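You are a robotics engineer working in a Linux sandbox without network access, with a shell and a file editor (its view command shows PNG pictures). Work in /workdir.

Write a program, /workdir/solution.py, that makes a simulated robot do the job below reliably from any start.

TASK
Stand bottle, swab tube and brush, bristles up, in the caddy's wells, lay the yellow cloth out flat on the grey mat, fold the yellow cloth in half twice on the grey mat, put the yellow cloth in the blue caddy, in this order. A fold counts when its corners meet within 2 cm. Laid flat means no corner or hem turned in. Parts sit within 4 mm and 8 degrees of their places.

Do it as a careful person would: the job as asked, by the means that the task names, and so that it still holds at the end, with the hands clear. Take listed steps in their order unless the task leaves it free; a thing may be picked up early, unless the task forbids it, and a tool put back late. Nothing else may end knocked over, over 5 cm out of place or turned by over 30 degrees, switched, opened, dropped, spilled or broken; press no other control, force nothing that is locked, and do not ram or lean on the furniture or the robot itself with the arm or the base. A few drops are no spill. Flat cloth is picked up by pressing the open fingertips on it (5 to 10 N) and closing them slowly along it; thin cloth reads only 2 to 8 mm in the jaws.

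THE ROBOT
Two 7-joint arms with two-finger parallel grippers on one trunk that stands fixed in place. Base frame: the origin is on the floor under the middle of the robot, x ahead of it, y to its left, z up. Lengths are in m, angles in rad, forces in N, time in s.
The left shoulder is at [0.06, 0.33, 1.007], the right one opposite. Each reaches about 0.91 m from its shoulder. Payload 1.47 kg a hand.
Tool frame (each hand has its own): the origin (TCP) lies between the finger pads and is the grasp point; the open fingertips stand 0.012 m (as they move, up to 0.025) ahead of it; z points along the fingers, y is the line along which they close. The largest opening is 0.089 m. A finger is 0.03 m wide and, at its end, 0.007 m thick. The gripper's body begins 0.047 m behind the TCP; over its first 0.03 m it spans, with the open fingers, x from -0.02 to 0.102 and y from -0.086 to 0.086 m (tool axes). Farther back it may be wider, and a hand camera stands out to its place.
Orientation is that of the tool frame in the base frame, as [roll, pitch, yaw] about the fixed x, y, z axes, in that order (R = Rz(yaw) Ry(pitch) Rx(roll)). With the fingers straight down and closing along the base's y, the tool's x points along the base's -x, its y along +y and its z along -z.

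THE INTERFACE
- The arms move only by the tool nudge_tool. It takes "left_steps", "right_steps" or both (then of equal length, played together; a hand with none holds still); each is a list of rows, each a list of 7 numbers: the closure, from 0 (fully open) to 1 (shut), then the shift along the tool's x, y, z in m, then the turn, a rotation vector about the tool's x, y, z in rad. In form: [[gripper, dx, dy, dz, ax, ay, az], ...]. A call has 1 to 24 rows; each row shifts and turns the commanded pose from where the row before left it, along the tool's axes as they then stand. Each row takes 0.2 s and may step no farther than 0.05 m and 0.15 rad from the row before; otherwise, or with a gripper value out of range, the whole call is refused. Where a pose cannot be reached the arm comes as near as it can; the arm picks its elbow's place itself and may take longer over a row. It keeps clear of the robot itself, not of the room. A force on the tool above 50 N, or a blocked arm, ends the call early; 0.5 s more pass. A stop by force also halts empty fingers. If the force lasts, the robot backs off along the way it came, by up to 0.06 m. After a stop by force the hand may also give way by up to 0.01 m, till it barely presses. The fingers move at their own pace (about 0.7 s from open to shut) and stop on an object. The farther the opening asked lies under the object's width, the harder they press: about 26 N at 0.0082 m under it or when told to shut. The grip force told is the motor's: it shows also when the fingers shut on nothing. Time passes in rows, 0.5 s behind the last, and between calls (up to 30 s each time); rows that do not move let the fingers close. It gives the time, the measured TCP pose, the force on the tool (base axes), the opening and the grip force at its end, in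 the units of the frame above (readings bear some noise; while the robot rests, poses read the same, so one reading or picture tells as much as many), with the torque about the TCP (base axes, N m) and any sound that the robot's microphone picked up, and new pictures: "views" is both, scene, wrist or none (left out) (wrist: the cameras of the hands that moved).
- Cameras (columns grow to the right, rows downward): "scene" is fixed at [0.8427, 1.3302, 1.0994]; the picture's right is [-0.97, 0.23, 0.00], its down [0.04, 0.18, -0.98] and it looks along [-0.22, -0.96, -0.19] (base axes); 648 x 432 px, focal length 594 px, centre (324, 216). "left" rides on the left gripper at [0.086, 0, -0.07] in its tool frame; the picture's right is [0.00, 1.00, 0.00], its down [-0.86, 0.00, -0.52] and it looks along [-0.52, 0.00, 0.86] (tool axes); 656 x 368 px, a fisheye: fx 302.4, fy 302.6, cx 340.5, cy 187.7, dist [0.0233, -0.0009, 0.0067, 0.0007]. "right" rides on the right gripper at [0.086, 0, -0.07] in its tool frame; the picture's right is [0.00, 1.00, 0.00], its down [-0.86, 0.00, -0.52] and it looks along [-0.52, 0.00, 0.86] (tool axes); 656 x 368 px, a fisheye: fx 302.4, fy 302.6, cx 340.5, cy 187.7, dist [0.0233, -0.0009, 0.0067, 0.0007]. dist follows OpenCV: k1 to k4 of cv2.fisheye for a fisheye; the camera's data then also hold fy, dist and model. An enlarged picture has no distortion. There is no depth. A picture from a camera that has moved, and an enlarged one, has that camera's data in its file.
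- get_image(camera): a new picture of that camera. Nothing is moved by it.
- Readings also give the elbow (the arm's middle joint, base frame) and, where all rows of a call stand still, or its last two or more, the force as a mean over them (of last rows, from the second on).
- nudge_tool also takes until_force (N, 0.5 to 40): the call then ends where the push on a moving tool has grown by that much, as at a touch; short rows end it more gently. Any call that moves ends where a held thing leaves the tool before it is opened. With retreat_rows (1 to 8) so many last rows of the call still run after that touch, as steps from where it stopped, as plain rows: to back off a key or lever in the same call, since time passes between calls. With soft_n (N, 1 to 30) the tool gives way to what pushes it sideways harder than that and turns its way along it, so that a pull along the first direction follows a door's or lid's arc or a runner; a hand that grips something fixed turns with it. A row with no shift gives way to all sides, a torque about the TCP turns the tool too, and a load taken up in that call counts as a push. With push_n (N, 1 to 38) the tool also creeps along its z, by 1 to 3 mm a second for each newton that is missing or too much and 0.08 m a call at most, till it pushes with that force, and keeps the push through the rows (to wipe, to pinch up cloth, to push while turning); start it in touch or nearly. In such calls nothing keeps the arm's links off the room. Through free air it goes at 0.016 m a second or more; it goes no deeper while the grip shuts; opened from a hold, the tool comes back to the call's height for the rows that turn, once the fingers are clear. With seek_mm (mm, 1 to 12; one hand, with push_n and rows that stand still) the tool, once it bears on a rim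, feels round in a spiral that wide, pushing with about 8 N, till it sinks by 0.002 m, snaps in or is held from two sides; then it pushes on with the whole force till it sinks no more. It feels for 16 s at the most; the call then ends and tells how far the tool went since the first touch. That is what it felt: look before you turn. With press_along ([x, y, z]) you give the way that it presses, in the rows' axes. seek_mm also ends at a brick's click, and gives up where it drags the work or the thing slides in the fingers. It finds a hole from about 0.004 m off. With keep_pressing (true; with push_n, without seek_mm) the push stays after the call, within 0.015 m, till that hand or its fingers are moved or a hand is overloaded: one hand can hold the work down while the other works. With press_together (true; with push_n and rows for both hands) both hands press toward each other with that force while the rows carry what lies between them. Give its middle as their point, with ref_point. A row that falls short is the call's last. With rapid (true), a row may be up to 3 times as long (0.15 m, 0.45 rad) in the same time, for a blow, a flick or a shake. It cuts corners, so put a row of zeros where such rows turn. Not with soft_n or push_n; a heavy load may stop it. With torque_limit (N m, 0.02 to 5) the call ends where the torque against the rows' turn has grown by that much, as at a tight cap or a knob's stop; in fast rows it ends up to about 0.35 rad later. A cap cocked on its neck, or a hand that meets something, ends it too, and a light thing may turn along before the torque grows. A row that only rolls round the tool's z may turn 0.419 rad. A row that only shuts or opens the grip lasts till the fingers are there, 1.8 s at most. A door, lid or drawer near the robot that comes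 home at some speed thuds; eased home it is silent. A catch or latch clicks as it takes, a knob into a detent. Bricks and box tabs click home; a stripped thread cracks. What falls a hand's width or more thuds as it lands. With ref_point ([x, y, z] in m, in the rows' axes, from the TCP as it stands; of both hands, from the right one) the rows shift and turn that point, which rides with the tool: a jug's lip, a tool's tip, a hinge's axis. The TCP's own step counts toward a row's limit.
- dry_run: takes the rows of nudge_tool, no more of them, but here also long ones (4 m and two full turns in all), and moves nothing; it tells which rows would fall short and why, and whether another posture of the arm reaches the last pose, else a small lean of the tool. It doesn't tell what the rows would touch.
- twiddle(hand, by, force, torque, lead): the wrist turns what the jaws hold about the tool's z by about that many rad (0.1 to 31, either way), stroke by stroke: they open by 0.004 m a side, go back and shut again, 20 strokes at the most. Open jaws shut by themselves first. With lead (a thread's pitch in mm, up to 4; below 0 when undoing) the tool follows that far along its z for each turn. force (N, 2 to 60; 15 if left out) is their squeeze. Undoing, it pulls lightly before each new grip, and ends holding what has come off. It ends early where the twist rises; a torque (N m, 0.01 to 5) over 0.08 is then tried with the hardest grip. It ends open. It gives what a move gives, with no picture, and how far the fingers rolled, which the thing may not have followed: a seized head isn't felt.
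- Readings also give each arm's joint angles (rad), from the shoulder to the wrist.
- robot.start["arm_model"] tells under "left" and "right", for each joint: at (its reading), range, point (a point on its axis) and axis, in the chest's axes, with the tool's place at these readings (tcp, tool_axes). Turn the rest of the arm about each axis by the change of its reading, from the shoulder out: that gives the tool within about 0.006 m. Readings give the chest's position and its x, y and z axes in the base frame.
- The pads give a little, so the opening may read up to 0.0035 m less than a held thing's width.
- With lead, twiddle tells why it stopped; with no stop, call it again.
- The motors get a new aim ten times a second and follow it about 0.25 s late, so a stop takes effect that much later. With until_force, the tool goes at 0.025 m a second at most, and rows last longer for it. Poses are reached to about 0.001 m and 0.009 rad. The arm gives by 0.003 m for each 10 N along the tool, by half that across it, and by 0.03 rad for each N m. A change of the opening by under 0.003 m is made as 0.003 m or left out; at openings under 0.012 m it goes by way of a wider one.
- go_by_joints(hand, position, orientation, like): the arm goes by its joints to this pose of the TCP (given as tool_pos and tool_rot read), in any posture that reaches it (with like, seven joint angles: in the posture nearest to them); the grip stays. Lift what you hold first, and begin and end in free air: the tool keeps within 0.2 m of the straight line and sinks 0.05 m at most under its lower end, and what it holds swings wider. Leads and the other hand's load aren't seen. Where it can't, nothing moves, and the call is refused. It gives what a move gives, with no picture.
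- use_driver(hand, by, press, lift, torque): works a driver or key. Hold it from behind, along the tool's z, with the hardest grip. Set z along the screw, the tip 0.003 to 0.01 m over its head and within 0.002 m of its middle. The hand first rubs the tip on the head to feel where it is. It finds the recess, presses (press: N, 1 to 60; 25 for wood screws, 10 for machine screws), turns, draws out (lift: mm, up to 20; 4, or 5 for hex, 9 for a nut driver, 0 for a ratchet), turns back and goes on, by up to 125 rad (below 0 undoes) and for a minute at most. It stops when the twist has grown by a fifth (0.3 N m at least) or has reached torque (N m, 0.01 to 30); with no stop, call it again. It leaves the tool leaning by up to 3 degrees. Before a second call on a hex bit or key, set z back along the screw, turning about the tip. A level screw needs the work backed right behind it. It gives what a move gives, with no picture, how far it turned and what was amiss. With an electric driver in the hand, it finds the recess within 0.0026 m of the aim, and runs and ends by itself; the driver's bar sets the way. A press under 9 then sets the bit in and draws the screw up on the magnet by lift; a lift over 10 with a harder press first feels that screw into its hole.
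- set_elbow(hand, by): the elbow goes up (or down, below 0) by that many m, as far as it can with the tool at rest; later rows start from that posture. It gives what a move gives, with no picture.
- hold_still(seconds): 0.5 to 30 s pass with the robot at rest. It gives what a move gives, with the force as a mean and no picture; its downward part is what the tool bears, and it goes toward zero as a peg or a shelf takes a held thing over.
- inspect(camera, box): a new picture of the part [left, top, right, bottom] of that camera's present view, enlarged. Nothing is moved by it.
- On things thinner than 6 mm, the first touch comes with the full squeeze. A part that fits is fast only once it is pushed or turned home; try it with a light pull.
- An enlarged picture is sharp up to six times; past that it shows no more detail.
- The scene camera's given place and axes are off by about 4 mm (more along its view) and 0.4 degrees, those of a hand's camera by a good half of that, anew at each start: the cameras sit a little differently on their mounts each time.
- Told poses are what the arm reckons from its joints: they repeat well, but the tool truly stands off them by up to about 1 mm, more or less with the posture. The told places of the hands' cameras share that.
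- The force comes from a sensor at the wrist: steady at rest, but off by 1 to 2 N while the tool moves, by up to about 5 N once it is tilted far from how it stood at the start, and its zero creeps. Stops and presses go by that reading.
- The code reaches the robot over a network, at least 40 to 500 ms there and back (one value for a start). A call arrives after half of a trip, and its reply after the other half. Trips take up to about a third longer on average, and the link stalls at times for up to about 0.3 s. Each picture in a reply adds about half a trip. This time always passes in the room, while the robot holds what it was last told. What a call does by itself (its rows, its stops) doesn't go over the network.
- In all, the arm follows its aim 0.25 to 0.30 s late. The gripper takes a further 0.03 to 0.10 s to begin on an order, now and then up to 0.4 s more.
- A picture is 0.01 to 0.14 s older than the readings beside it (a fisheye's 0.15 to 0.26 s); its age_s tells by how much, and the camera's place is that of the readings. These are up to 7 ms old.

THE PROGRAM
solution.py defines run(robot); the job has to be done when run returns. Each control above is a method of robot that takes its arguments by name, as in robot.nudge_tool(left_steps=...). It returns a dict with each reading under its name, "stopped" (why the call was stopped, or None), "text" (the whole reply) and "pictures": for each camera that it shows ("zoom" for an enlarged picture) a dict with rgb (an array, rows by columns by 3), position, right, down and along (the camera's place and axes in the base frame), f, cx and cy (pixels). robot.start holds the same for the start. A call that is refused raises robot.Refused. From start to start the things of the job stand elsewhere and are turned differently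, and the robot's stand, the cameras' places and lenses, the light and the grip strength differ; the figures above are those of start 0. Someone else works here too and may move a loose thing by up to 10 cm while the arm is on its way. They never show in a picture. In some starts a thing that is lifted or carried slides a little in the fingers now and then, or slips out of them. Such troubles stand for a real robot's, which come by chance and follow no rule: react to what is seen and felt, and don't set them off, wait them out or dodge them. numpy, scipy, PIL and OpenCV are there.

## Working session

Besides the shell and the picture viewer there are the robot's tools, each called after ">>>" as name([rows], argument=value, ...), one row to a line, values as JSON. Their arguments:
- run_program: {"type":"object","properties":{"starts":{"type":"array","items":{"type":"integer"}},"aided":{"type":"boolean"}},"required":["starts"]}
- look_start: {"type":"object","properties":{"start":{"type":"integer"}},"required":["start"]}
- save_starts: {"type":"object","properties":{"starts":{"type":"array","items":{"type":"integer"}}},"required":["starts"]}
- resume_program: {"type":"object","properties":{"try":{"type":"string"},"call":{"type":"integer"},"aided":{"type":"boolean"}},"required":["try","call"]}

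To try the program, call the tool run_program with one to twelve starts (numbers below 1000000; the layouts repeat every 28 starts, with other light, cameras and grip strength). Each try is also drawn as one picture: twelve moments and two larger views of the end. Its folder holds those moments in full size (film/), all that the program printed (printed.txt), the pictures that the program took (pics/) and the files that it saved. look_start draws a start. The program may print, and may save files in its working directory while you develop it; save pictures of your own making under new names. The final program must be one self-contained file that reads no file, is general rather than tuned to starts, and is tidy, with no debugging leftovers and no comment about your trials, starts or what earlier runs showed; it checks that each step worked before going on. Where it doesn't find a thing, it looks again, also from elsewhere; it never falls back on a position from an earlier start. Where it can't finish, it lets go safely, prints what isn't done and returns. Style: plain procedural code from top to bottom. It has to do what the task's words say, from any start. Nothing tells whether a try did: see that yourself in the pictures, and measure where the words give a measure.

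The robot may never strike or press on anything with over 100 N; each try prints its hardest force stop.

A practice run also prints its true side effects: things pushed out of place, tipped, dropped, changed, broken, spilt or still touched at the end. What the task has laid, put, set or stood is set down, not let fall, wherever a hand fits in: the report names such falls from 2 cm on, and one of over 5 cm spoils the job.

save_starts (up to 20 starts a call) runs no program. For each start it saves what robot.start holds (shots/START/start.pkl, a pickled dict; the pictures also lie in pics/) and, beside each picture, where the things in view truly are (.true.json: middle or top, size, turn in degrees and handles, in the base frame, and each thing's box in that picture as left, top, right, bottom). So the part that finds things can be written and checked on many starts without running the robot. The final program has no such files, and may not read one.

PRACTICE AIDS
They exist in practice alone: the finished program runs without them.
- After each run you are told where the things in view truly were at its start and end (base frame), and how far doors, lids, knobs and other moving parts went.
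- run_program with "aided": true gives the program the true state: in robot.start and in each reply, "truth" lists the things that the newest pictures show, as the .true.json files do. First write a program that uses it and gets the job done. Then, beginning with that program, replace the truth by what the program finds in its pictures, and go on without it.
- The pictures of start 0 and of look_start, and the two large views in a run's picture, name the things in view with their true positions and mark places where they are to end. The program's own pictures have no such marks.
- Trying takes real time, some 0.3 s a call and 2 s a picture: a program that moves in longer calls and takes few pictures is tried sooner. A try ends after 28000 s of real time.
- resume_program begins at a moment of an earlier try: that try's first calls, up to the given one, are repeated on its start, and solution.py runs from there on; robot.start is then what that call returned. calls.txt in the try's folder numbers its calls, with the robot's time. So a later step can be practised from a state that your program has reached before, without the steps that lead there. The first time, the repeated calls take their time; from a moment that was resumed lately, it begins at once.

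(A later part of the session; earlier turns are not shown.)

View /workdir/out/t.jpg

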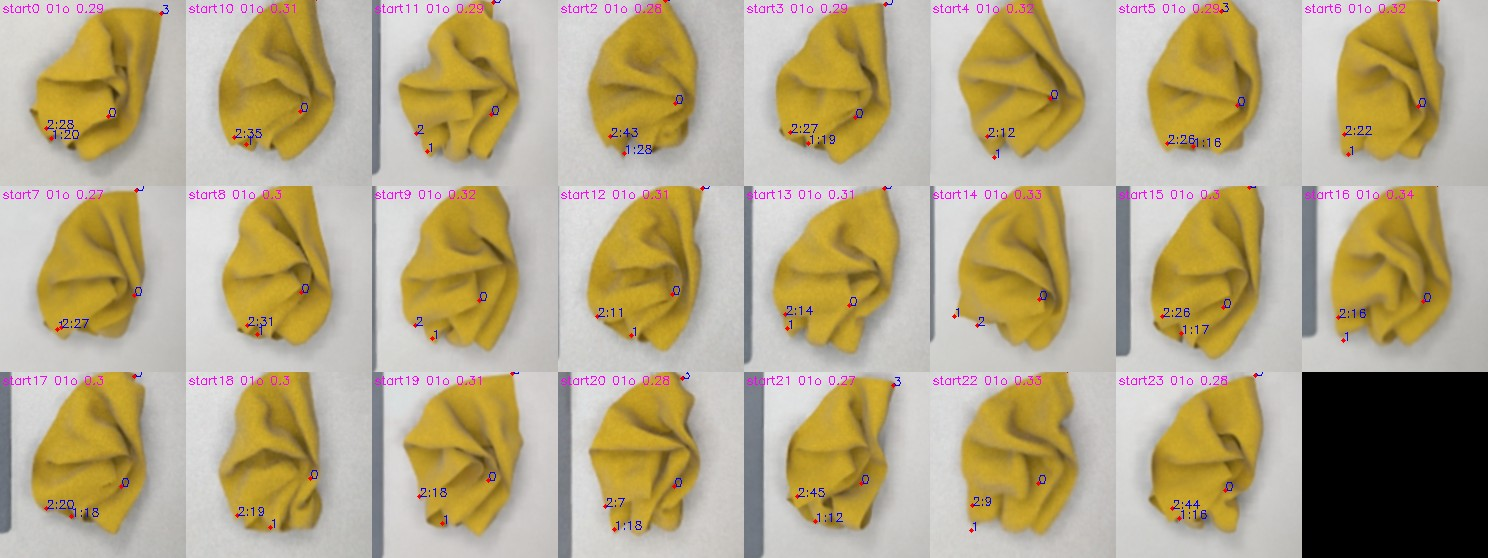

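```bash
cd /workdir && ls && ls src tools && wc -l src/*.py && cat src/cloth_move.py
```

```text
out
pics
runs
shots
solution.py
src
start0
tools
src:
base.py
bench.py
c1.py
c10.py
c11.py
c12.py
c13.py
c14.py
c15.py
c16.py
c17.py
c18.py
c19.py
c2.py
c20.py
c21.py
c22.py
c23.py
c3.py
c4.py
c5.py
c6.py
c7.py
c8.py
c9.py
cdev.py
cloth_move.py
cloth_see.py
d1.py
dev.py
e1.py
e2.py
e3.py
e4.py
e5.py
e6.py
e7.py
e8.py
items.py
main.py
old_cloth_move.py
old_cloth_move2.py
old_cloth_move3.py
old_cloth_move4.py
old_cloth_move5.py
old_cloth_move6.py
old_cloth_move7.py

tools:
badc.py
blunt.py
build.py
c4.py
cl.sh
corn.py
f2.sh
f3.py
f4.py
finger.py
geo.py
kin.py
kites.py
l.sh
last.sh
lg.sh
mont.py
off.py
packets.py
seq.sh
snaps.py
summ.py
sv.py
svs.py
t1.py
tipdata.py
tips2.py
zoomc.py
   327 src/base.py
   186 src/bench.py
    44 src/c1.py
    48 src/c10.py
    29 src/c11.py
    47 src/c12.py
    32 src/c13.py
    41 src/c14.py
    40 src/c15.py
    51 src/c16.py
    17 src/c17.py
    26 src/c18.py
    21 src/c19.py
    42 src/c2.py
    21 src/c20.py
    20 src/c21.py
    14 src/c22.py
    25 src/c23.py
    23 src/c3.py
    21 src/c4.py
    23 src/c5.py
    33 src/c6.py
    18 src/c7.py
    19 src/c8.py
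    16 src/c9.py
    49 src/cdev.py
   510 src/cloth_move.py
   150 src/cloth_see.py
    11 src/d1.py
    34 src/dev.py
    26 src/e1.py
    24 src/e2.py
    16 src/e3.py
    17 src/e4.py
    12 src/e5.py
     9 src/e6.py
    24 src/e7.py
    13 src/e8.py
   471 src/items.py
    37 src/main.py
   130 src/old_cloth_move.py
   397 src/old_cloth_move2.py
   413 src/old_cloth_move3.py
   432 src/old_cloth_move4.py
   434 src/old_cloth_move5.py
   480 src/old_cloth_move6.py
   534 src/old_cloth_move7.py
  5407 total
# ---------------------------------------------------------------- taking hold of the cloth

OFF = 0.005  # how far beyond the cloth's edge the outer finger comes down
DEPTH = 0.033  # how far inside that edge the inner finger does


def holds_cloth(hand):
    return GRIP[hand] == 1 and width(hand) > 0.0005


def fingertips(hand):
    p, R = pose(hand)
    return p + tip_ahead(width(hand)) * R[:, 2]


def heading_of(hand):
    return outward(hand, pose(hand)[0]) + twist(hand, *pose(hand))


def touch_pose(hand, xy, heading, opening, roll=np.eye(3), least=0.0):
    """The least leaning tool pose that has the fingertips on the bench about xy and the hand clear, or None."""
    for tilt in np.arange(least, least + 0.8, 0.025) * np.sign(np.cos(heading - outward(hand, xy))):
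        R = roll @ lean(heading, tilt)
        touch = tip_ahead(opening) * R[:, 2] - np.clip(0.08 * tilt, -0.012, 0.012) * R[:, 0]
        p = vec(xy - touch[:2], WORLD["table"] + 0.002 + tip_drop(R, opening))
        if spare_reach(hand, p + 0.05 * UP, R) > 0.005:
            free = abs(twist(hand, p, R)) < 2.7 and xy[0] > WORLD["edge"] + 0.02 and clearance(p, R, opening, obstacles(None)) > 0.004
            return (p, R) if free else None
    return None


def step_roll(edge, gap):
    """The roll that keeps the outer finger on the mat while the inner one, so far from it, stands on an edge's layers."""
    return rotv(edge.get("thick", 0) / (max(gap, 0.016) + 0.007) * np.cross(vec(edge["inward"], 0), UP))


def pinch_pose(hand, edge, side, depth=DEPTH):
    """The pose for pinching an edge or corner along its inward line, the camera on the given side of that line."""
    xy, heading = edge["at"] + (depth - OFF) / 2 * edge["inward"], bearing(edge["inward"]) + side * np.pi / 2
    return touch_pose(hand, xy, heading, depth + OFF, step_roll(edge, depth + OFF), edge.get("tilt", 0.0))


def glide(by, to, rows, **options):
    """Shift hands, hand -> vector, while their closure goes to a value."""
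    steps = {h: [[g, *(by[h] @ pose(h)[1] / rows), 0, 0, 0] for g in np.linspace(GRIP[h], to, rows + 1)[1:]] for h in by}
    GRIP.update(dict.fromkeys(by, to))
    return play(steps, **options)


def touch_down(hand, p, R):
    """Come down from just above a pose till the fingertips bear on the bench."""
    move({hand: [(vec(p[:2], pose(hand)[0][2]), R), (p + 0.02 * UP, R)]}, step=0.015)
    go(hand, p - 0.008 * UP, R, step=0.005, until_force=3)


def lift(hands):
    move({h: [(within_reach(h, pose(h)[0] + 0.06 * UP, pose(h)[1]), pose(h)[1])] for h in hands}, step=0.015)


def hover(hand, p, R):
    """Go over a pose with open fingers and look at the cloth from there."""
    if not holds_cloth(other(hand)):
        make_room(hand, p)
    GRIP[hand] = 0.0
    low = norm(pose(hand)[0] - p) < 0.08
    travel(hand, p + 0.05 * UP, R, over=0.05 if low else 0.17, rest=2)
    return see_cloth(picture(hand), p, 0.12, 0.0006)


def nip(grips, edge, opening):
    """Press the fingertips down about an edge, hand -> pose, and push it toward the inner fingers, which stay where they are."""
    gaps, rows = np.linspace(opening, 0, int(opening / 0.0045) + 1), {}
    for hand, (p, R) in grips.items():
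        unrolled = step_roll(edge, opening).T @ R
        inner = [step_roll(edge, gap) @ (vec(gap / 2 * edge["inward"], 0) + tip_ahead(opening) * unrolled[:, 2]) for gap in gaps]
        poses = [(p + inner[0] - finger, step_roll(edge, gap) @ unrolled) for gap, finger in zip(gaps, inner)]
        rows[hand] = [[closure(gap), *((p1 - p0) @ R0), *Rot.from_matrix(R0.T @ R1).as_rotvec()] for gap, (p0, R0), (p1, R1) in zip(gaps[1:], poses, poses[1:])]
        GRIP[hand] = closure(opening)
        touch_down(hand, p, R)
    press = {"push_n": 7, "press_along": unit(sum(-UP @ R for _, R in grips.values())).tolist()}
    jaws(list(grips), closure(opening), rows=2, **press)
    for hand in grips: show('pressed', hand); print('    moment', NOW[hand + '_moment'], 'tipz', round(fingertips(hand)[2], 4))  # DEV
    GRIP.update(dict.fromkeys(grips, 1.0))
    play(rows, **press)
    for hand in grips: show('nipped', hand); print('    moment', NOW[hand + '_moment'], 'tipz', round(fingertips(hand)[2], 4))  # DEV


def pinch(hand, edge, side, depths):
    """Pinch up the cloth at an edge or corner, deeper at each try; returns the depth that held, or None."""
    for depth in depths:
        grip = pinch_pose(hand, edge, side, depth)
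        view = grip and hover(hand, *grip)
        if view is None:
            return None
        if "doubt" in edge:
            tip = tip_near(tips(view), edge, 0.02)
            seen = view["line"][np.argmin(np.linalg.norm(view["line"] - edge["at"], axis=1))] if tip is None else tip["at"]
        else:
            line = edge["at"] + np.outer(np.arange(-0.03, 0.03, 0.0005), edge["inward"])
            inside = sample(view, view["mask"], line) > 0.5
            seen = edge["at"] if inside.all() else line[np.argmax(inside)]
        print('   hover', hand, edge["at"], seen - edge["at"], round(np.arccos(min(1,-grip[1][2, 2])), 2))  # DEV
        edge, moved = dict(edge, at=seen), norm(seen - edge["at"])
        grip = pinch_pose(hand, edge, side, depth)
        if grip is None or moved > 0.02:
            return None
        nip({hand: grip}, edge, depth + OFF)
        shift(hand, 0.008 * UP, rest=1)
        print('   pinched', hand, depth, width(hand))  # DEV
        if width(hand) > 0.0015:
            return depth
        release([hand])
    return None


def release(hands, aside=0.018):
    """Open the hands, each gliding outward so that its inner finger does not push the cloth, and lift them."""
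    ways = {h: unit(pose(h)[1][:2, 1]) for h in hands}
    glide({h: vec(aside * way * np.sign(way @ (pose(h)[0][:2] - on_mat(0, 0))), 0) for h, way in ways.items()}, closure(0.036), 4)
    lift(hands)


def tip_pose(xy, height, R):
    """The tool pose that has the lowest corner of the shut fingertips so high over the mat at xy."""
    return vec(xy - tip_ahead(0) * R[:2, 2], WORLD["table"] + 0.002 + height + tip_drop(R, 0)), R


def hold_pose(hand, xy, height, heading, tilt=0.0, roll=np.eye(3)):
    """Likewise, for a tool that leans toward heading by tilt, is rolled so, and leans from the shoulder as much as the arm needs."""
    axis = vec(toward(outward(hand, xy) - np.pi / 2), 0)
    for angle in np.arange(0, 1.3, 0.03):
        p, R = tip_pose(xy, height, roll @ rotv(angle * axis) @ lean(heading, tilt))
        if spare_reach(hand, p, R) > 0.02:
            break
    return within_reach(hand, p, R), R


def draw(steps, step=0.022, rest=0):
    """Move hands that hold the cloth through steps, each hand -> pose; False if one lost it or did not arrive."""
    hands = list(steps[0])
    move({h: [s[h] for s in steps] for h in hands}, step=step, turn=0.12, rest=rest)
    if not all(holds_cloth(h) and norm(pose(h)[0] - steps[-1][h][0]) < 0.015 for h in hands): show('DRAW FAILED'); print('   ', [(NOW[h + "_joint angles"], steps[-1][h][0]) for h in hands], NOW['text'][:400])  # DEV
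    return all(holds_cloth(h) and norm(pose(h)[0] - steps[-1][h][0]) < 0.015 for h in hands)


def put_down():
    """Let go of whatever the hands still hold, after drawing it down on to the mat if it hangs."""
    shut, hands = [h for h in HANDS if GRIP[h] == 1], [h for h in HANDS if holds_cloth(h)]
    if any(fingertips(h)[2] > WORLD["table"] + 0.045 for h in hands):
        height = min(fingertips(h)[2] for h in hands) - WORLD["table"]
        spots = ((0.09, max(height, 0.12), 0.5), (0.09, 0.015, 0))
        if len(hands) == 1:
            shut, GRIP[other(hands[0])] = hands, 0.0
            park(other(hands[0]))
            spots = ((-0.06, max(height, 0.25), 0.5), (0.04, 0.1, 0.2), (0.14, 0.015, 0))
        draw([{h: hold_pose(h, on_mat(-0.04, SIGN[h] * y if h == "left" or len(hands) == 2 else y), z, share * heading_of(h)) for h in hands} for y, z, share in spots])
        WORLD["cloth"] = on_mat(0, 0)
    if shut:
        release(shut)


# ---------------------------------------------------------------- laying the cloth out

def trail():
    """Hang the cloth from the left hand and draw it out over the mat, so that its hems run straight from the hand."""
    start, way, first = fingertips("left")[:2], toward(1.35), on_mat(-0.06, -0.175)
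    spots = [(start + 0.3 * (on_mat(0, 0) - start), 0.28), (on_mat(-0.06, 0), 0.44), (first, 0.44)]
    spots += [(first + run * way, height) for run, height in ((0.02, 0.385), (0.14, 0.24), (0.27, 0.11), (0.41, 0.02), (0.395, 0.01))]
    headings = np.full(len(spots), bearing(way) - np.pi / 2)
    headings[0] = (headings[0] + heading_of("left")) / 2
    WORLD["cloth"] = on_mat(0, 0)
    return draw([{"left": hold_pose("left", xy, height, heading)} for (xy, height), heading in zip(spots, headings)], 0.025)


def swing(pivot):
    """Draw the corner in the left hand round the other end of its hem, till that hem runs across the robot's front."""
    arm, heading = fingertips("left")[:2] - pivot, heading_of("left")
    turns = np.linspace(0, 1.15 - bearing(arm), 6)
    return draw([{"left": hold_pose("left", pivot + norm(arm) * toward(bearing(arm) + turn), height, heading + turn)}
                 for turn, height in zip(turns, (0.015, 0.025, 0.025, 0.025, 0.02, 0.01))], 0.015)


def lay_out(away):
    """Hang the cloth taut from both hands and lay it on the mat, the held edge ending on the near side or, with away, the far side."""
    ahead, turn = 1 if away else -1, WORLD["mat"][2]
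    middle, across = (fingertips("left") + fingertips("right"))[:2] / 2, (fingertips("left") - fingertips("right"))[:2]
    span, askew = norm(across) - 0.002, wrap(bearing(across) - turn - np.pi / 2)
    headings = {h: turn - ahead * SIGN[h] * np.pi / 4 for h in HANDS}
    twists = {h: heading_of(h) - headings[h] for h in HANDS}

    def both(xy, height, apart, share=0.0):
        half = apart / 2 * toward(turn + np.pi / 2 + share * askew)
        poses = {h: hold_pose(h, xy + SIGN[h] * half, height, headings[h] + share * twists[h]) for h in HANDS}
        return poses if min(spare_reach(h, *poses[h]) for h in HANDS) > 0.018 else both(xy - vec(0.004, 0), height, apart, share)

    def pull():
        return (NOW["right_ft_force"][1] - NOW["left_ft_force"][1]) / 2

    WORLD.update(cloth=on_mat(0, 0), held_away=away)
    hang = on_mat(-0.04, -0.01)
    rise = [both(middle + t * (hang - middle), 0.04 + 0.31 * t, span - 0.012 * np.sqrt(t), 1 - t) for t in np.linspace(0.1, 1, 6)]
    if not draw(rise, rest=3):
        return
    slack, span, widest = pull(), span - 0.012, SIDE - 0.044 if span < SIDE - 0.04 else span + 0.015
    while pull() - slack < 1.2 and span < widest:
        span += 0.006
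        if not draw([both(hang, 0.35, span)], rest=3):
            return
    print(f'   span {span:.3f} pull {pull() - slack:.2f}')  # DEV
    span -= 0.004 if pull() - slack > 1.2 else 0.001
    end, aside = ahead * (SIDE / 2 - 0.023) - 0.006, np.clip(2 * (span - 0.255), 0, 0.07) - 0.004
    way = ((0.29, 0.32, 0), (0.29, 0.275, 0), (0.245, 0.23, 0), (0.16, 0.145, 0), (0.07, 0.065, 0), (-0.004, 0.02, 0), (0, 0.018, 0.002))
    draw([both(on_mat(end - ahead * back, aside), height, span - loose) for back, height, loose in way], 0.02)


def easy_side(hand, edge, side):
    """The side for the camera at which a hand can pinch there, the given one if possible; or None."""
    return next((s for s in (side, -side) if pinch_pose(hand, edge, s)), None)


def one_hem(view, a, b):
    """Whether two tips pass for the ends of one hem: both look like corners, or one does and the outline runs straight to the other."""
    if not 0.2 < norm(a["at"] - b["at"]) < SIDE + 0.014:
        return False
    line = np.roll(view["line"], -a["index"], 0)
    bulge = min(gap_to_segment(part, a["at"], b["at"]).max() for part in np.split(line, [(b["index"] - a["index"]) % len(line)]))
    return max(a["doubt"], b["doubt"]) < 3 or min(a["doubt"], b["doubt"]) < SURE and bulge < 0.012


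def spread_by_two(view):
    """Lay the cloth anew by the two ends of a hem, if possible not the one held last; False if there is no such pair."""
    pairs = []
    for a in view["tips"]:
        for b in view["tips"]:
            across = a["at"] - b["at"]
            turns = [cross(unit(across), t["inward"]) for t in (a, b)]
            if unit(across)[1] > 0.55 and turns[0] * turns[1] > 0 and one_hem(view, a, b) and pinch_pose("left", a, 1) and pinch_pose("right", b, -1):
                away = bool(turns[0] > 0)
                pairs.append((a["doubt"] + b["doubt"] - 60 * norm(across) + 3 * (away == WORLD.get("held_away", True)), a, b, away))
    if pairs:
        _, a, b, away = min(pairs, key=lambda pair: pair[0])
        print('  pair', a["at"], b["at"], round(a["doubt"], 1), round(b["doubt"], 1), away)  # DEV
        if pinch("right", b, -1, (DEPTH, 0.04, 0.052)) and pinch("left", a, 1, (DEPTH, 0.04, 0.052)):
            lay_out(away)
    return bool(pairs)


def other_end(view, far):
    """The near end of a hem that runs from a tip toward the robot on the cloth's left side, if the right hand reaches it."""
    for near in view["tips"]:
        along = far["at"] - near["at"]
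        if (-0.7 < bearing(along) < 1.0 and max(cross(along, t["inward"]) for t in (far, near)) < 0 and one_hem(view, far, near)
                and norm(along) > 0.26 and easy_side("right", near, -1)):
            return near
    return None


def spread_by_one(view):
    """Draw the cloth out by its likeliest corner, then lay it by that and a tip one hem away; False if no corner can be taken."""
    found = [t for t in view["tips"] if easy_side("left", t, 1)]
    if not found:
        return False
    first = min(found, key=lambda t: t["doubt"] + 25 * max(norm(t["at"] - SHOULDER["left"][:2]), 0.62) - 10 * bool(other_end(view, t)))
    pivot = other_end(view, first)
    print('  first', first["at"], round(first["doubt"], 1), pivot and ('swing', pivot["at"]))  # DEV
    park("right")
    if pinch("left", first, easy_side("left", first, 1), (DEPTH + 0.003, 0.045, 0.055)) and (swing(pivot["at"]) if pivot else trail()):
        GRIP["right"], held = 0.0, fingertips("left")[:2]
        travel("right", *view_pose("right", np.maximum(held - vec(0.166, 0.27), [WORLD["edge"], -1]), 0.42, 0.1), rest=2)
        view = see_cloth(picture("right"), held - vec(0.026, 0.21), 0.3)
        snap('k')  # DEV
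        found = [t for t in (tips(view) if view else []) if 0.205 < norm(t["at"] - held) < 0.345 and easy_side("right", t, -1)]
        print('  kite', [(t["at"], round(norm(t["at"] - held), 3), round(float(t["doubt"]), 1)) for t in found])  # DEV
        second = min(found, key=lambda t: t["doubt"] + 45 * abs(norm(t["at"] - held) - 0.255), default=None)
        if second and pinch("right", second, easy_side("right", second, -1), (DEPTH + 0.003, 0.045, 0.055)):
            lay_out(cross(held - second["at"], second["inward"]) > 0)
    return True


def shake_out(view):
    """Lift the cloth by its top layer and put it down on the mat, so that it falls open in a new way."""
    depth = ndimage.distance_transform_edt(view["mask"])
    spots = places(view, depth > 0.6 * depth.max())[::40]
    for hand in HANDS:
        for xy in sorted(spots, key=lambda xy: norm(xy - spots.mean(0))):
            inward = toward(outward(hand, xy) - np.pi / 2)
            edge = {"at": xy - 0.02 * inward, "inward": inward}
            if pinch_pose(hand, edge, 1, 0.05):
                park(other(hand))
                if pinch(hand, edge, 1, (0.05, 0.06)) and draw([{hand: hold_pose(hand, fingertips(hand)[:2], 0.3, heading_of(hand))}]) and hand == "left":
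                    trail()
                return
    raise Trouble("the yellow cloth is out of reach")


def smooth(square, corners):
    """Press on the tips at both ends of a hem and slide them to the corners of a square on the mat; False if they are too far off."""
    if None in corners:
        return False
    mat = WORLD["mat"]
    turn = np.clip(square[2] - mat[2], -0.05, 0.05)
    room = (MAT - SIDE * (np.cos(turn) + abs(np.sin(turn)))) / 2 - 0.012
    middle = np.clip((square[:2] - mat[:2]) @ toward(mat[2] + vec(0, np.pi / 2)), -room, room)
    goals = corners_of(vec(on_mat(*middle), mat[2] + turn))
    moves = [goal["at"] - tip["at"] for tip, goal in zip(corners, goals)]
    print('  strokes', [np.round(m * 1000) for m in moves])  # DEV
    hem = min(({"right": 0, "left": 3}, {"right": 1, "left": 2}), key=lambda hem: sum(moves[k] @ goals[k]["inward"] - norm(moves[k]) / 2 for k in hem.values()))
    grips = {}
    for hand, k in hem.items():
        ends = [c[k]["at"] + 0.002 * goals[k]["inward"] for c in (corners, goals)]
        far = max(ends, key=lambda xy: norm(xy - SHOULDER[hand][:2]))
        grip = touch_pose(hand, far, bearing(goals[k]["inward"]) + SIGN[hand] * np.pi / 2, 0.003)
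        if grip is None or norm(moves[k]) > 0.06:
            return False
        grips[hand] = (grip[0] + vec(ends[0] - far, 0), grip[1])
    for hand, (p, R) in grips.items():
        GRIP[hand] = closure(0.003)
        travel(hand, p + 0.03 * UP, R)
        touch_down(hand, p, R)
    move({h: [(pose(h)[0] + vec(moves[k], 0), pose(h)[1])] for h, k in hem.items()}, step=0.005, push_n=4)
    lift(HANDS)
    return True


def pat(hand, xy, way, height):
    """Sweep a curled edge outward along way, at a height over the mat, and press it flat at xy."""
    grip = next(filter(None, (touch_pose(hand, xy, bearing(way) + side * np.pi / 2, 0.003) for side in np.sign(cross(way, xy - SHOULDER[hand][:2])) * vec(1, -1))), None)
    if grip is not None:
        p, R = grip
        make_room(hand, p)
        GRIP[hand] = closure(0.003)
        travel(hand, p + vec(-0.045 * way, 0.04), R, over=0.07 if norm(pose(hand)[0] - p) < 0.15 else 0.17)
        move({hand: [(p + vec(-0.04 * way, height), R), (p + vec(-0.015 * way, height), R), (p + (height + 0.003) * UP, R)]}, step=0.006)
        go(hand, p - 0.004 * UP, R, step=0.004, until_force=4)
        lift([hand])


def blunt_corners(view, square):
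    """The corners of a cloth that lies open whose tips are turned in, each as the middle of its fold and the way outward."""
    found = []
    for corner in corners_of(square) if view["area"] > 0.8 * SIDE ** 2 else []:
        depth = view["line"] @ corner["inward"]
        fold = view["line"][depth < depth.min() + 0.006]
        if 0.027 < np.ptp(cross(fold, corner["inward"])) < 0.09:
            found.append((fold.mean(0), -corner["inward"]))
    return found


# ---------------------------------------------------------------- folding the cloth and putting it away

def fold_lengthwise(square):
    """Pinch up the cloth's middle line with both hands, let the halves hang together and lay them down; False if it was lost."""
    opening, turn, ahead = 0.04, square[2], toward(WORLD["mat"][2])
    hems = {h: square[:2] + SIGN[h] * SIDE / 2 * toward(turn + np.pi / 2) for h in ("right", "left")}
    grips = {h: touch_pose(h, hems[h] + 0.02 * unit(square[:2] - hems[h]), turn - SIGN[h] * np.pi / 2, opening) for h in hems}
    for hand, grip in grips.items():
        view = grip and hover(hand, *grip)
        if view is None or np.linalg.norm(view["line"] - hems[hand], axis=1).min() > 0.012:
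            return False
    for hand, (p, R) in grips.items():
        GRIP[hand] = closure(opening)
        touch_down(hand, p, R)
    jaws(HANDS, closure(opening), rows=2, push_n=7)
    jaws(HANDS, 1.0, rows=9, push_n=7)
    show('ridge')  # DEV
    middle = (fingertips("left") + fingertips("right"))[:2] / 2
    half, drop = norm(fingertips("left") - fingertips("right")) / 2 - 0.001, (SIDE - opening) / 2

    def both(xy, height, turn=WORLD["mat"][2], roll=0.0):
        rolled = rotv(roll * np.cross(vec(ahead, 0), UP))
        return {h: hold_pose(h, xy + SIGN[h] * half * toward(turn + np.pi / 2), height, turn - SIGN[h] * np.pi / 2, 0, rolled) for h in HANDS}

    end = on_mat(-0.15 + opening / 2, 0)
    way = ((drop + 0.01, drop + 0.025, 0), (drop + 0.01, drop, 0), (0.09, 0.085, 0.1), (0.04, 0.04, 0.2), (0, 0.012, 0.3))
    if not (draw([both(middle, 0.012, turn)]) and draw([both(middle, 0.08, turn), both(middle, drop + 0.025)])
            and draw([both(end + back * ahead, height, roll=roll) for back, height, roll in way])):
        return False
    release(HANDS, 0.012)
    WORLD["cloth"] = end + 0.06 * ahead
    return True


def lower_and_release():
    """Give up a fold: bring both hands straight down to the mat and open them."""
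    move({h: [(pose(h)[0] - max(fingertips(h)[2] - WORLD["table"] - 0.03, 0) * UP, pose(h)[1])] for h in HANDS}, step=0.02)
    release(HANDS)


def fold_across(view, depth):
    """Fold the right end of the once folded cloth on to its left end, a hand at each corner; False if it was not carried over."""
    middle, ahead, left, size = folded_box(view)
    end = {"at": middle - (size[1] / 2 - 0.002) * left, "inward": left, "thick": 0.0021}
    line = view["line"] - middle
    hems = fit_line(line[(np.abs(line @ left) < size[1] / 2 - 0.025) & (line @ ahead > 0)])[1]
    way = unit(hems / (hems @ left) + 0.005 * ahead)
    # The near hand leans far forward, which keeps its body away from the other hand's.
    tilts, rolls = {"left": 0.0, "right": 1.0}, {"left": 0.8, "right": 0.4}
    places = {"left": size[0] / 2 - 0.034, "right": 0.018 - size[0] / 2}
    grips = {h: pinch_pose(h, dict(end, at=end["at"] + places[h] * ahead, tilt=tilts[h]), -1, depth) for h in HANDS}
    view = None not in grips.values() and hover("left", *grips["left"])
    if not view or np.linalg.norm(view["line"] - end["at"] - places["left"] * ahead, axis=1).min() > 0.008:
        return False
    p, R = grips["right"]
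    GRIP["right"] = 0.0
    travel("right", p + vec(-0.09 * ahead, 0.04), R, over=0.12)
    go("right", p + 0.04 * UP, R, rest=1)
    done = norm(pose("right")[0] - p) < 0.045
    if done:
        nip(grips, end, depth + OFF)
        starts, run = {h: fingertips(h)[:2] for h in HANDS}, SIDE - 2 * depth - VAR['short']

        def both(t):
            """The hands turn over with the cloth, so that the pinched hem falls open outward."""
            along, height = run / 2 * (1 - np.cos(t) * (1 - 0.08 * np.sin(t))), 0.013 + 0.017 * t / np.pi + 0.095 * np.sin(t)
            turn = np.clip(t / 1.5 - 0.7, 0, 1) * vec(-ahead, 0)
            return {h: hold_pose(h, starts[h] + along * way, height, bearing(ahead), tilts[h], rotv(rolls[h] * turn)) for h in HANDS}

        done = draw([{h: (pose(h)[0] + 0.012 * UP, pose(h)[1]) for h in HANDS}], rest=2)
        cl('raised'); show('raised')  # DEV
        done = done and width("left") > 0.003 and draw([both(t) for t in np.linspace(0.25, np.pi, 12)], 0.02, rest=1)
        cl('down'); show('down')  # DEV
    if done:
        jaws(HANDS, closure(0.036), rows=4)
        move({h: [(within_reach(h, pose(h)[0] + vec(0.045 * left, 0.03), pose(h)[1]), pose(h)[1])] for h in HANDS}, step=0.012)
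        lift(HANDS)
        cl('folded')  # DEV
        WORLD.update(cloth=middle + SIDE / 4 * left, diagonal=unit(ahead + left))
    elif GRIP["right"] == 1:
        lower_and_release()
    shift("right", vec(-0.08 * ahead - 0.05 * left, 0.0))
    park("right")
    return done


def lies_in_tray(view):
    middle, ahead = tray()
    return np.abs((view["line"] - middle) @ toward(bearing(ahead) + vec(0, np.pi / 2))).max() < 0.104


def stow(view):
    """Take the folded cloth by the corner where its folds meet and draw it over the caddy's wall into the tray; False if it is out of reach."""
    middle, ahead, left, size = folded_box(view)
    out = max((a * size[0] / 2 * ahead + b * size[1] / 2 * left for a in (-1, 1) for b in (-1, 1)), key=lambda v: -v @ WORLD["diagonal"])
    corner, inward, opening = middle + out, -unit(out), 0.06
    park("left")
    find_wells_again()
    grip = touch_pose("right", corner + 0.014 * inward, bearing(inward), opening)
    if grip is None:
        return False
    view = hover("right", *grip)
    if view is None or abs(((view["line"] - corner) @ inward).min() - 0.004) > 0.012 or abs(cross(view["middle"] - corner, inward)) > 0.02:
        print('   moved?', view and (((view["line"] - corner) @ inward).min(), cross(view["middle"] - corner, inward)))  # DEV
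        return True
    GRIP["right"] = closure(opening)
    touch_down("right", *grip)
    jaws("right", GRIP["right"], rows=2, push_n=4)
    jaws("right", 1.0, rows=12, push_n=4)
    show('corner', 'right')  # DEV
    goal, ahead = tray()
    left = ahead[::-1] * [-1, 1]
    way = ((-0.035, 0.28, 0.03, 1.1), (-0.008, 0.2, 0.05, 1.25), (0.006, 0.14, 0.065, 1.25), (0.01, 0.07, 0.085, 1.2), (0, 0.01, 0.08, 0.9),
           (-0.04, -0.04, 0.045, 0.7), (-0.072, -0.072, 0.016, 0.7))
    way = [spot for spot in way[:-1] if spot[1] < (corner - goal) @ left] + [way[-1]]
    draw([{"right": hold_pose("right", goal + x * ahead + y * left, height, bearing(ahead) + turn)} for x, y, height, turn in way], 0.02, rest=1)
    cl('in tray')  # DEV
    WORLD.update(diagonal=toward(heading_of("right")), cloth=fingertips("right")[:2] + 0.09 * toward(heading_of("right")))
    if fingertips("right")[2] < WORLD["table"] + 0.045:
        jaws("right", closure(0.03), rows=4)
        lift(["right"])
    return True


def put_cloth_away():
    """Look at the cloth and take the next step that its state calls for, till it lies folded in the tray."""
    WORLD.update(cloth=WORLD["heap"][:, :2].mean(0) if len(WORLD["heap"]) else on_mat(0, 0), heap=np.zeros((0, 4)))
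    folds, strokes, patted, stale, misses = 0, 0, False, 0, 0
    for _ in range(90):
        view = find_cloth()
        snap('o'); print(f'LOOK folds {folds} area {view["area"] / SIDE ** 2:.3f} t={NOW["time"]:.0f}')  # DEV
        square, share = fit_square(view), view["area"] / SIDE ** 2
        corners, blunt = [tip_near(view["tips"], corner, 0.07) for corner in corners_of(square)], blunt_corners(view, square)
        packed = folds == 2 and lies_folded(view, 2)
        if packed and lies_in_tray(view):
            return
        if packed and not patted:
            middle, ahead, left, size = folded_box(view)
            pat("left", middle + (size[0] / 2 - 0.017) * ahead + (size[1] / 2 - 0.009) * left, left, 0.015)
            cl('patted'); closeup(middle + size[0] / 2 * ahead + size[1] / 2 * left)  # DEV
            patted = True
        elif packed:
            folds = 2 if stow(view) else 3
        elif folds == 1 and misses < 3 and lies_folded(view, 1) and margin_on_mat(view["line"]) > 0:
            folds += fold_across(view, 0.038 + 0.006 * misses)
            misses += 1
        elif lies_flat(view, corners):
            folds, strokes, patted, stale, misses = int(fold_lengthwise(square)), 0, False, 0, 0
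        elif share > 0.91 and strokes < 4 and smooth(square, corners):
            strokes += 1
        elif blunt and not patted and share > 0.95 and stale > 1:
            for xy, way in blunt:
                print('  sweep', xy, way)  # DEV
                pat("left" if xy[1] > square[1] or xy[0] > square[0] else "right", xy + 0.008 * way, way, 0.004)
            strokes, patted = min(strokes, 2), True
        else:
            stuck = folds > 0 or stale >= 4 and share < 0.7
            if stuck or not (spread_by_two(view) or spread_by_one(view)):
                shake_out(view)
            folds, strokes, patted, stale = 0, 0, False, 0 if stuck else stale + 1
        put_down()
    raise Trouble("the yellow cloth did not come to lie folded in the caddy")
```

```bash
cd /workdir && cat src/cloth_see.py src/main.py
```

```text
# ---------------------------------------------------------------- seeing the cloth

SIDE = 0.298
PITCH = 0.002  # the spacing of the points of an outline
SURE = 2.4  # the doubt below which a tip is taken for a true corner


def see_cloth(cam, centre, half, res=0.001, rise=0.003):
    """The cloth in a top view: its mask, and its outline as evenly spaced points that run anticlockwise; or None."""
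    view = top_view(cam, WORLD["table"] + rise, centre, half, res)
    red, green, blue = cv2.split(view["rgb"])
    yellow = (np.minimum(red, green) - blue) / np.maximum(np.maximum(red, green), 0.05)
    x = view["origin"][0] + res * np.arange(len(red))[:, None]
    mask = view["seen"] & (yellow > np.where(x < WORLD["edge"], 0.5, 0.34)) & (red > 0.08) & (green < 1.1 * red)
    mask |= ~opened(view, ~mask, 0.014) & view["seen"] & (yellow > 0.12)  # the sheen on a crest is pale
    found = [m for m in patches(view, opened(view, mask, 0.003), 0.0006) if np.percentile(yellow[m], 70) > 0.5]
    if not found:
        return None
    mask = ndimage.binary_fill_holes(found[0])
    line = max(cv2.findContours(mask.astype(np.uint8), cv2.RETR_EXTERNAL, cv2.CHAIN_APPROX_NONE)[0], key=len)[:, 0, ::-1]
    line = view["origin"] + res * ndimage.gaussian_filter1d(line.astype(float), 1.2, axis=0, mode="wrap")
    if cross(line, np.roll(line, -1, 0)).sum() < 0:
        line = line[::-1]
    run = np.cumsum(np.linalg.norm(line - np.roll(line, 1, 0), axis=1))
    line = np.column_stack([np.interp(np.arange(0, run[-1], PITCH), run, line[:, i], period=run[-1]) for i in range(2)])
    free = sample(view, ndimage.binary_erosion(view["seen"], iterations=3), line) > 0.9
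    view.update(mask=mask, line=line, free=free, area=mask.sum() * res ** 2, middle=places(view, mask).mean(0))
    return view


def fit_line(points):
    """Middle and direction (from the first point on) of the line through points, and their scatter about it."""
    middle = points.mean(0)
    _, size, axes = np.linalg.svd(points - middle, full_matrices=False)
    return middle, axes[0] * np.sign(axes[0] @ (points[-1] - points[0])), size[1] / np.sqrt(len(points))


def meet(a, u, b, v):
    return a + u * cross(b - a, v) / cross(u, v)


def tips(view):
    """The outline's jutting points; doubt is low where one looks like a true corner that lies flat."""
    line, count = view["line"], len(view["line"])
    back, on = np.roll(line, 9, 0) - line, np.roll(line, -9, 0) - line
    angle = np.arctan2(cross(on, back), (on * back).sum(1)) % (2 * np.pi)
    shade = cv2.GaussianBlur(np.log(view["rgb"][..., 0] + 0.03), (0, 0), 0.0015 / view["res"])
    found = []
    for i in np.flatnonzero((angle == ndimage.minimum_filter1d(angle, 19, mode="wrap")) & (angle < 2.55)):
        arms = [(i + side * np.arange(3, 22)) % count for side in (-1, 1)]
        if not view["free"][np.hstack([arm[:12] for arm in arms])].all():
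            continue
        (a, u, rough_a), (b, v, rough_b) = (fit_line(line[arm[view["free"][arm]]]) for arm in arms)
        spread, inward = np.arctan2(cross(v, u), u @ v) % (2 * np.pi), unit(u + v)
        if spread > 2.7:
            continue
        blunt = norm(meet(a, u, b, v) - line[i]) if spread > 0.3 else 0.02
        patch = line[i] + np.array([r * toward(bearing(inward) + t * spread) for r in np.linspace(0.012, 0.045, 8) for t in np.linspace(-0.33, 0.33, 7)])
        parts = [abs(spread - np.pi / 2) / 0.2, max(blunt - 0.002, 0) / 0.003, (rough_a + rough_b) / 0.0012, sample(view, shade, patch).std() / 0.04]
        found.append({"at": meet(a, u, b, v) if blunt < 0.004 else line[i], "inward": inward, "doubt": sum(parts), "index": i,
                      "parts": np.array(parts),  # DEV
                      })
    return found


def find_cloth():
    """The whole cloth from high above, looking where it was last and then all over the bench."""
    xy = WORLD["cloth"]
    views = [(hand, *v) for pair in zip(*map(survey_poses, HANDS)) for hand, v in zip(HANDS, pair)]
    for wide in [None, None, *views]:
        view = see_cloth(look(*wide), *BENCH, 0.003) if wide else {"middle": xy}
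        for _ in range(3):
            if view is None:
                break
            xy = view["middle"]
            view = see_cloth(look("left" if xy[1] > on_mat(0, 0.12)[1] else "right", xy - vec(0.115, 0), 0.45, 0.0), xy, 0.34)
            if view is not None and (view["free"].all() or norm(view["middle"] - xy) < 0.02):
                WORLD["cloth"] = view["middle"]
                view["tips"] = tips(view)
                return view
    raise Trouble("the yellow cloth was not found")


def fit_square(view):
    """Middle and turn of the cloth-sized square on whose sides most of the outline lies."""
    line, offsets, best = view["line"] - view["middle"], np.arange(-0.06, 0.06, 0.0015), (-np.inf, None)
    for turn in WORLD["mat"][2] + np.arange(-np.pi / 4, np.pi / 4, 0.012):
        axes = toward(turn + vec(0, np.pi / 2)).T
        beyond = np.abs((line @ axes.T)[..., None] - offsets) - SIDE / 2
        score = (np.exp(-(beyond / 0.004) ** 2) - (beyond > 0.008)).sum(0)
        if score.max(1).sum() > best[0]:
            best = (score.max(1).sum(), vec(view["middle"] + offsets[score.argmax(1)] @ axes, turn))
    return best[1]


def corners_of(square):
    """The near right, far right, far left and near left corner of a cloth-sized square."""
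    ways = toward(square[2] + np.pi / 4 * vec(-3, -1, 1, 3)).T
    return [{"at": square[:2] + SIDE / np.sqrt(2) * way, "inward": -way} for way in ways]


def tip_near(found, corner, within):
    """The tip that best passes for a corner which is expected about there, or None."""
    near = [t for t in found if norm(t["at"] - corner["at"]) < within and t["inward"] @ corner["inward"] > 0.6]
    return min(near, key=lambda t: norm(t["at"] - corner["at"]) + 0.003 * t["doubt"], default=None)


def margin_on_mat(points):
    axes = toward(WORLD["mat"][2] + vec(0, np.pi / 2))
    return MAT / 2 - np.abs((points - on_mat(0, 0)) @ axes).max()


def lies_flat(view, corners):
    """Whether the cloth is on the mat with four flat corners and four straight hems of full length."""
    if None in corners:
        return False
    at = np.array([t["at"] for t in corners])
    sides = np.linalg.norm(at - np.roll(at, 1, 0), axis=1)
    dent = np.min([gap_to_segment(view["line"], at[k - 1], at[k]) for k in range(4)], 0).max()
    skew = abs(norm(at[0] - at[2]) - norm(at[1] - at[3]))
    print('   flat?', sides, f'dent {dent:.4f} skew {skew:.4f} margin {margin_on_mat(at):.4f}', [round(float(t["doubt"]), 1) for t in corners])  # DEV
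    return (np.abs(sides - SIDE).max() < 0.01 and dent < 0.007 and skew < 0.016 and margin_on_mat(view["line"]) > 0.004
            and max(t["doubt"] for t in corners) < 4.5 and view["area"] > 0.955 * SIDE ** 2)


def folded_box(view):
    """The folded cloth as its middle, the directions ahead and to the left along its sides, and its size along these."""
    middle, way, length, breadth = box_of(view["line"])
    if abs(way[1]) < abs(way[0]):
        way, length, breadth = way[::-1] * [-1, 1], breadth, length
    left = way * np.sign(way[1])
    return middle, vec(left[1], -left[0]), left, vec(breadth, length)


def ruffle(view):
    """The sharpest change of shade well inside the outline; rucks and creases make it large."""
    inside = ndimage.distance_transform_edt(view["mask"]) * view["res"]
    weight = (inside > 0.003).astype(np.float32)
    shade = np.log(view["rgb"][..., 0] + 0.03) * weight
    fine, coarse = (cv2.GaussianBlur(shade, (0, 0), blur / view["res"]) / np.maximum(cv2.GaussianBlur(weight, (0, 0), blur / view["res"]), 0.001)
                    for blur in (0.0015, 0.006))
    return np.abs(fine - coarse)[inside > 0.025].max(initial=0)


def lies_folded(view, folds):
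    """Whether the cloth looks folded in half so many times, its top smooth and no layer standing out."""
    size = folded_box(view)[3]
    over = size - vec(SIDE / 2, SIDE / folds)
    print('   folded?', folds, over, round(view["area"] / size.prod(), 3), f'ruffle {ruffle(view):.3f}')  # DEV
    return -0.02 < over.min() and over.max() < 0.02 and view["area"] > 0.88 * size.prod() and ruffle(view) < 0.075
# ---------------------------------------------------------------- the job

def let_go_of_all():
    """Set down whatever a hand still holds and take both hands clear."""
    for hand in HANDS:
        if GRIP[hand] == 1 and width(hand) > 0.01:
            set_down(hand, "bottle")
    if "wells" in WORLD:
        put_down()
    for hand in HANDS:
        park(hand)


def run(robot):
    RIG.update(robot=robot, left=np.zeros(7), right=np.zeros(7))
    NOW.update(robot.start)
    GRIP.update(left=0.0, right=0.0)
    WORLD.update(table=0.74, table_doubt=0.01, done=[], things={}, heap=np.zeros((0, 4)))
    dev_setup(robot)  # DEV
    try:
        get_ready()
        for name in ITEMS:
            put_away(name)
            show('done ' + name)  # DEV
        put_cloth_away()
        WORLD["done"].append("yellow cloth")
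        find_wells_again()
        for name in ITEMS:
            if not in_well(name):
                WORLD["done"].remove(name)
                put_away(name)
    except (Trouble, robot.Refused) as trouble:
        print("Stopped:", trouble)
    let_go_of_all()
    left_over = [name for name in [*ITEMS, "yellow cloth"] if name not in WORLD["done"]]
    print("Not put away: " + ", ".join(left_over) if left_over else "All is in the caddy.")
    dev_end()  # DEV
```

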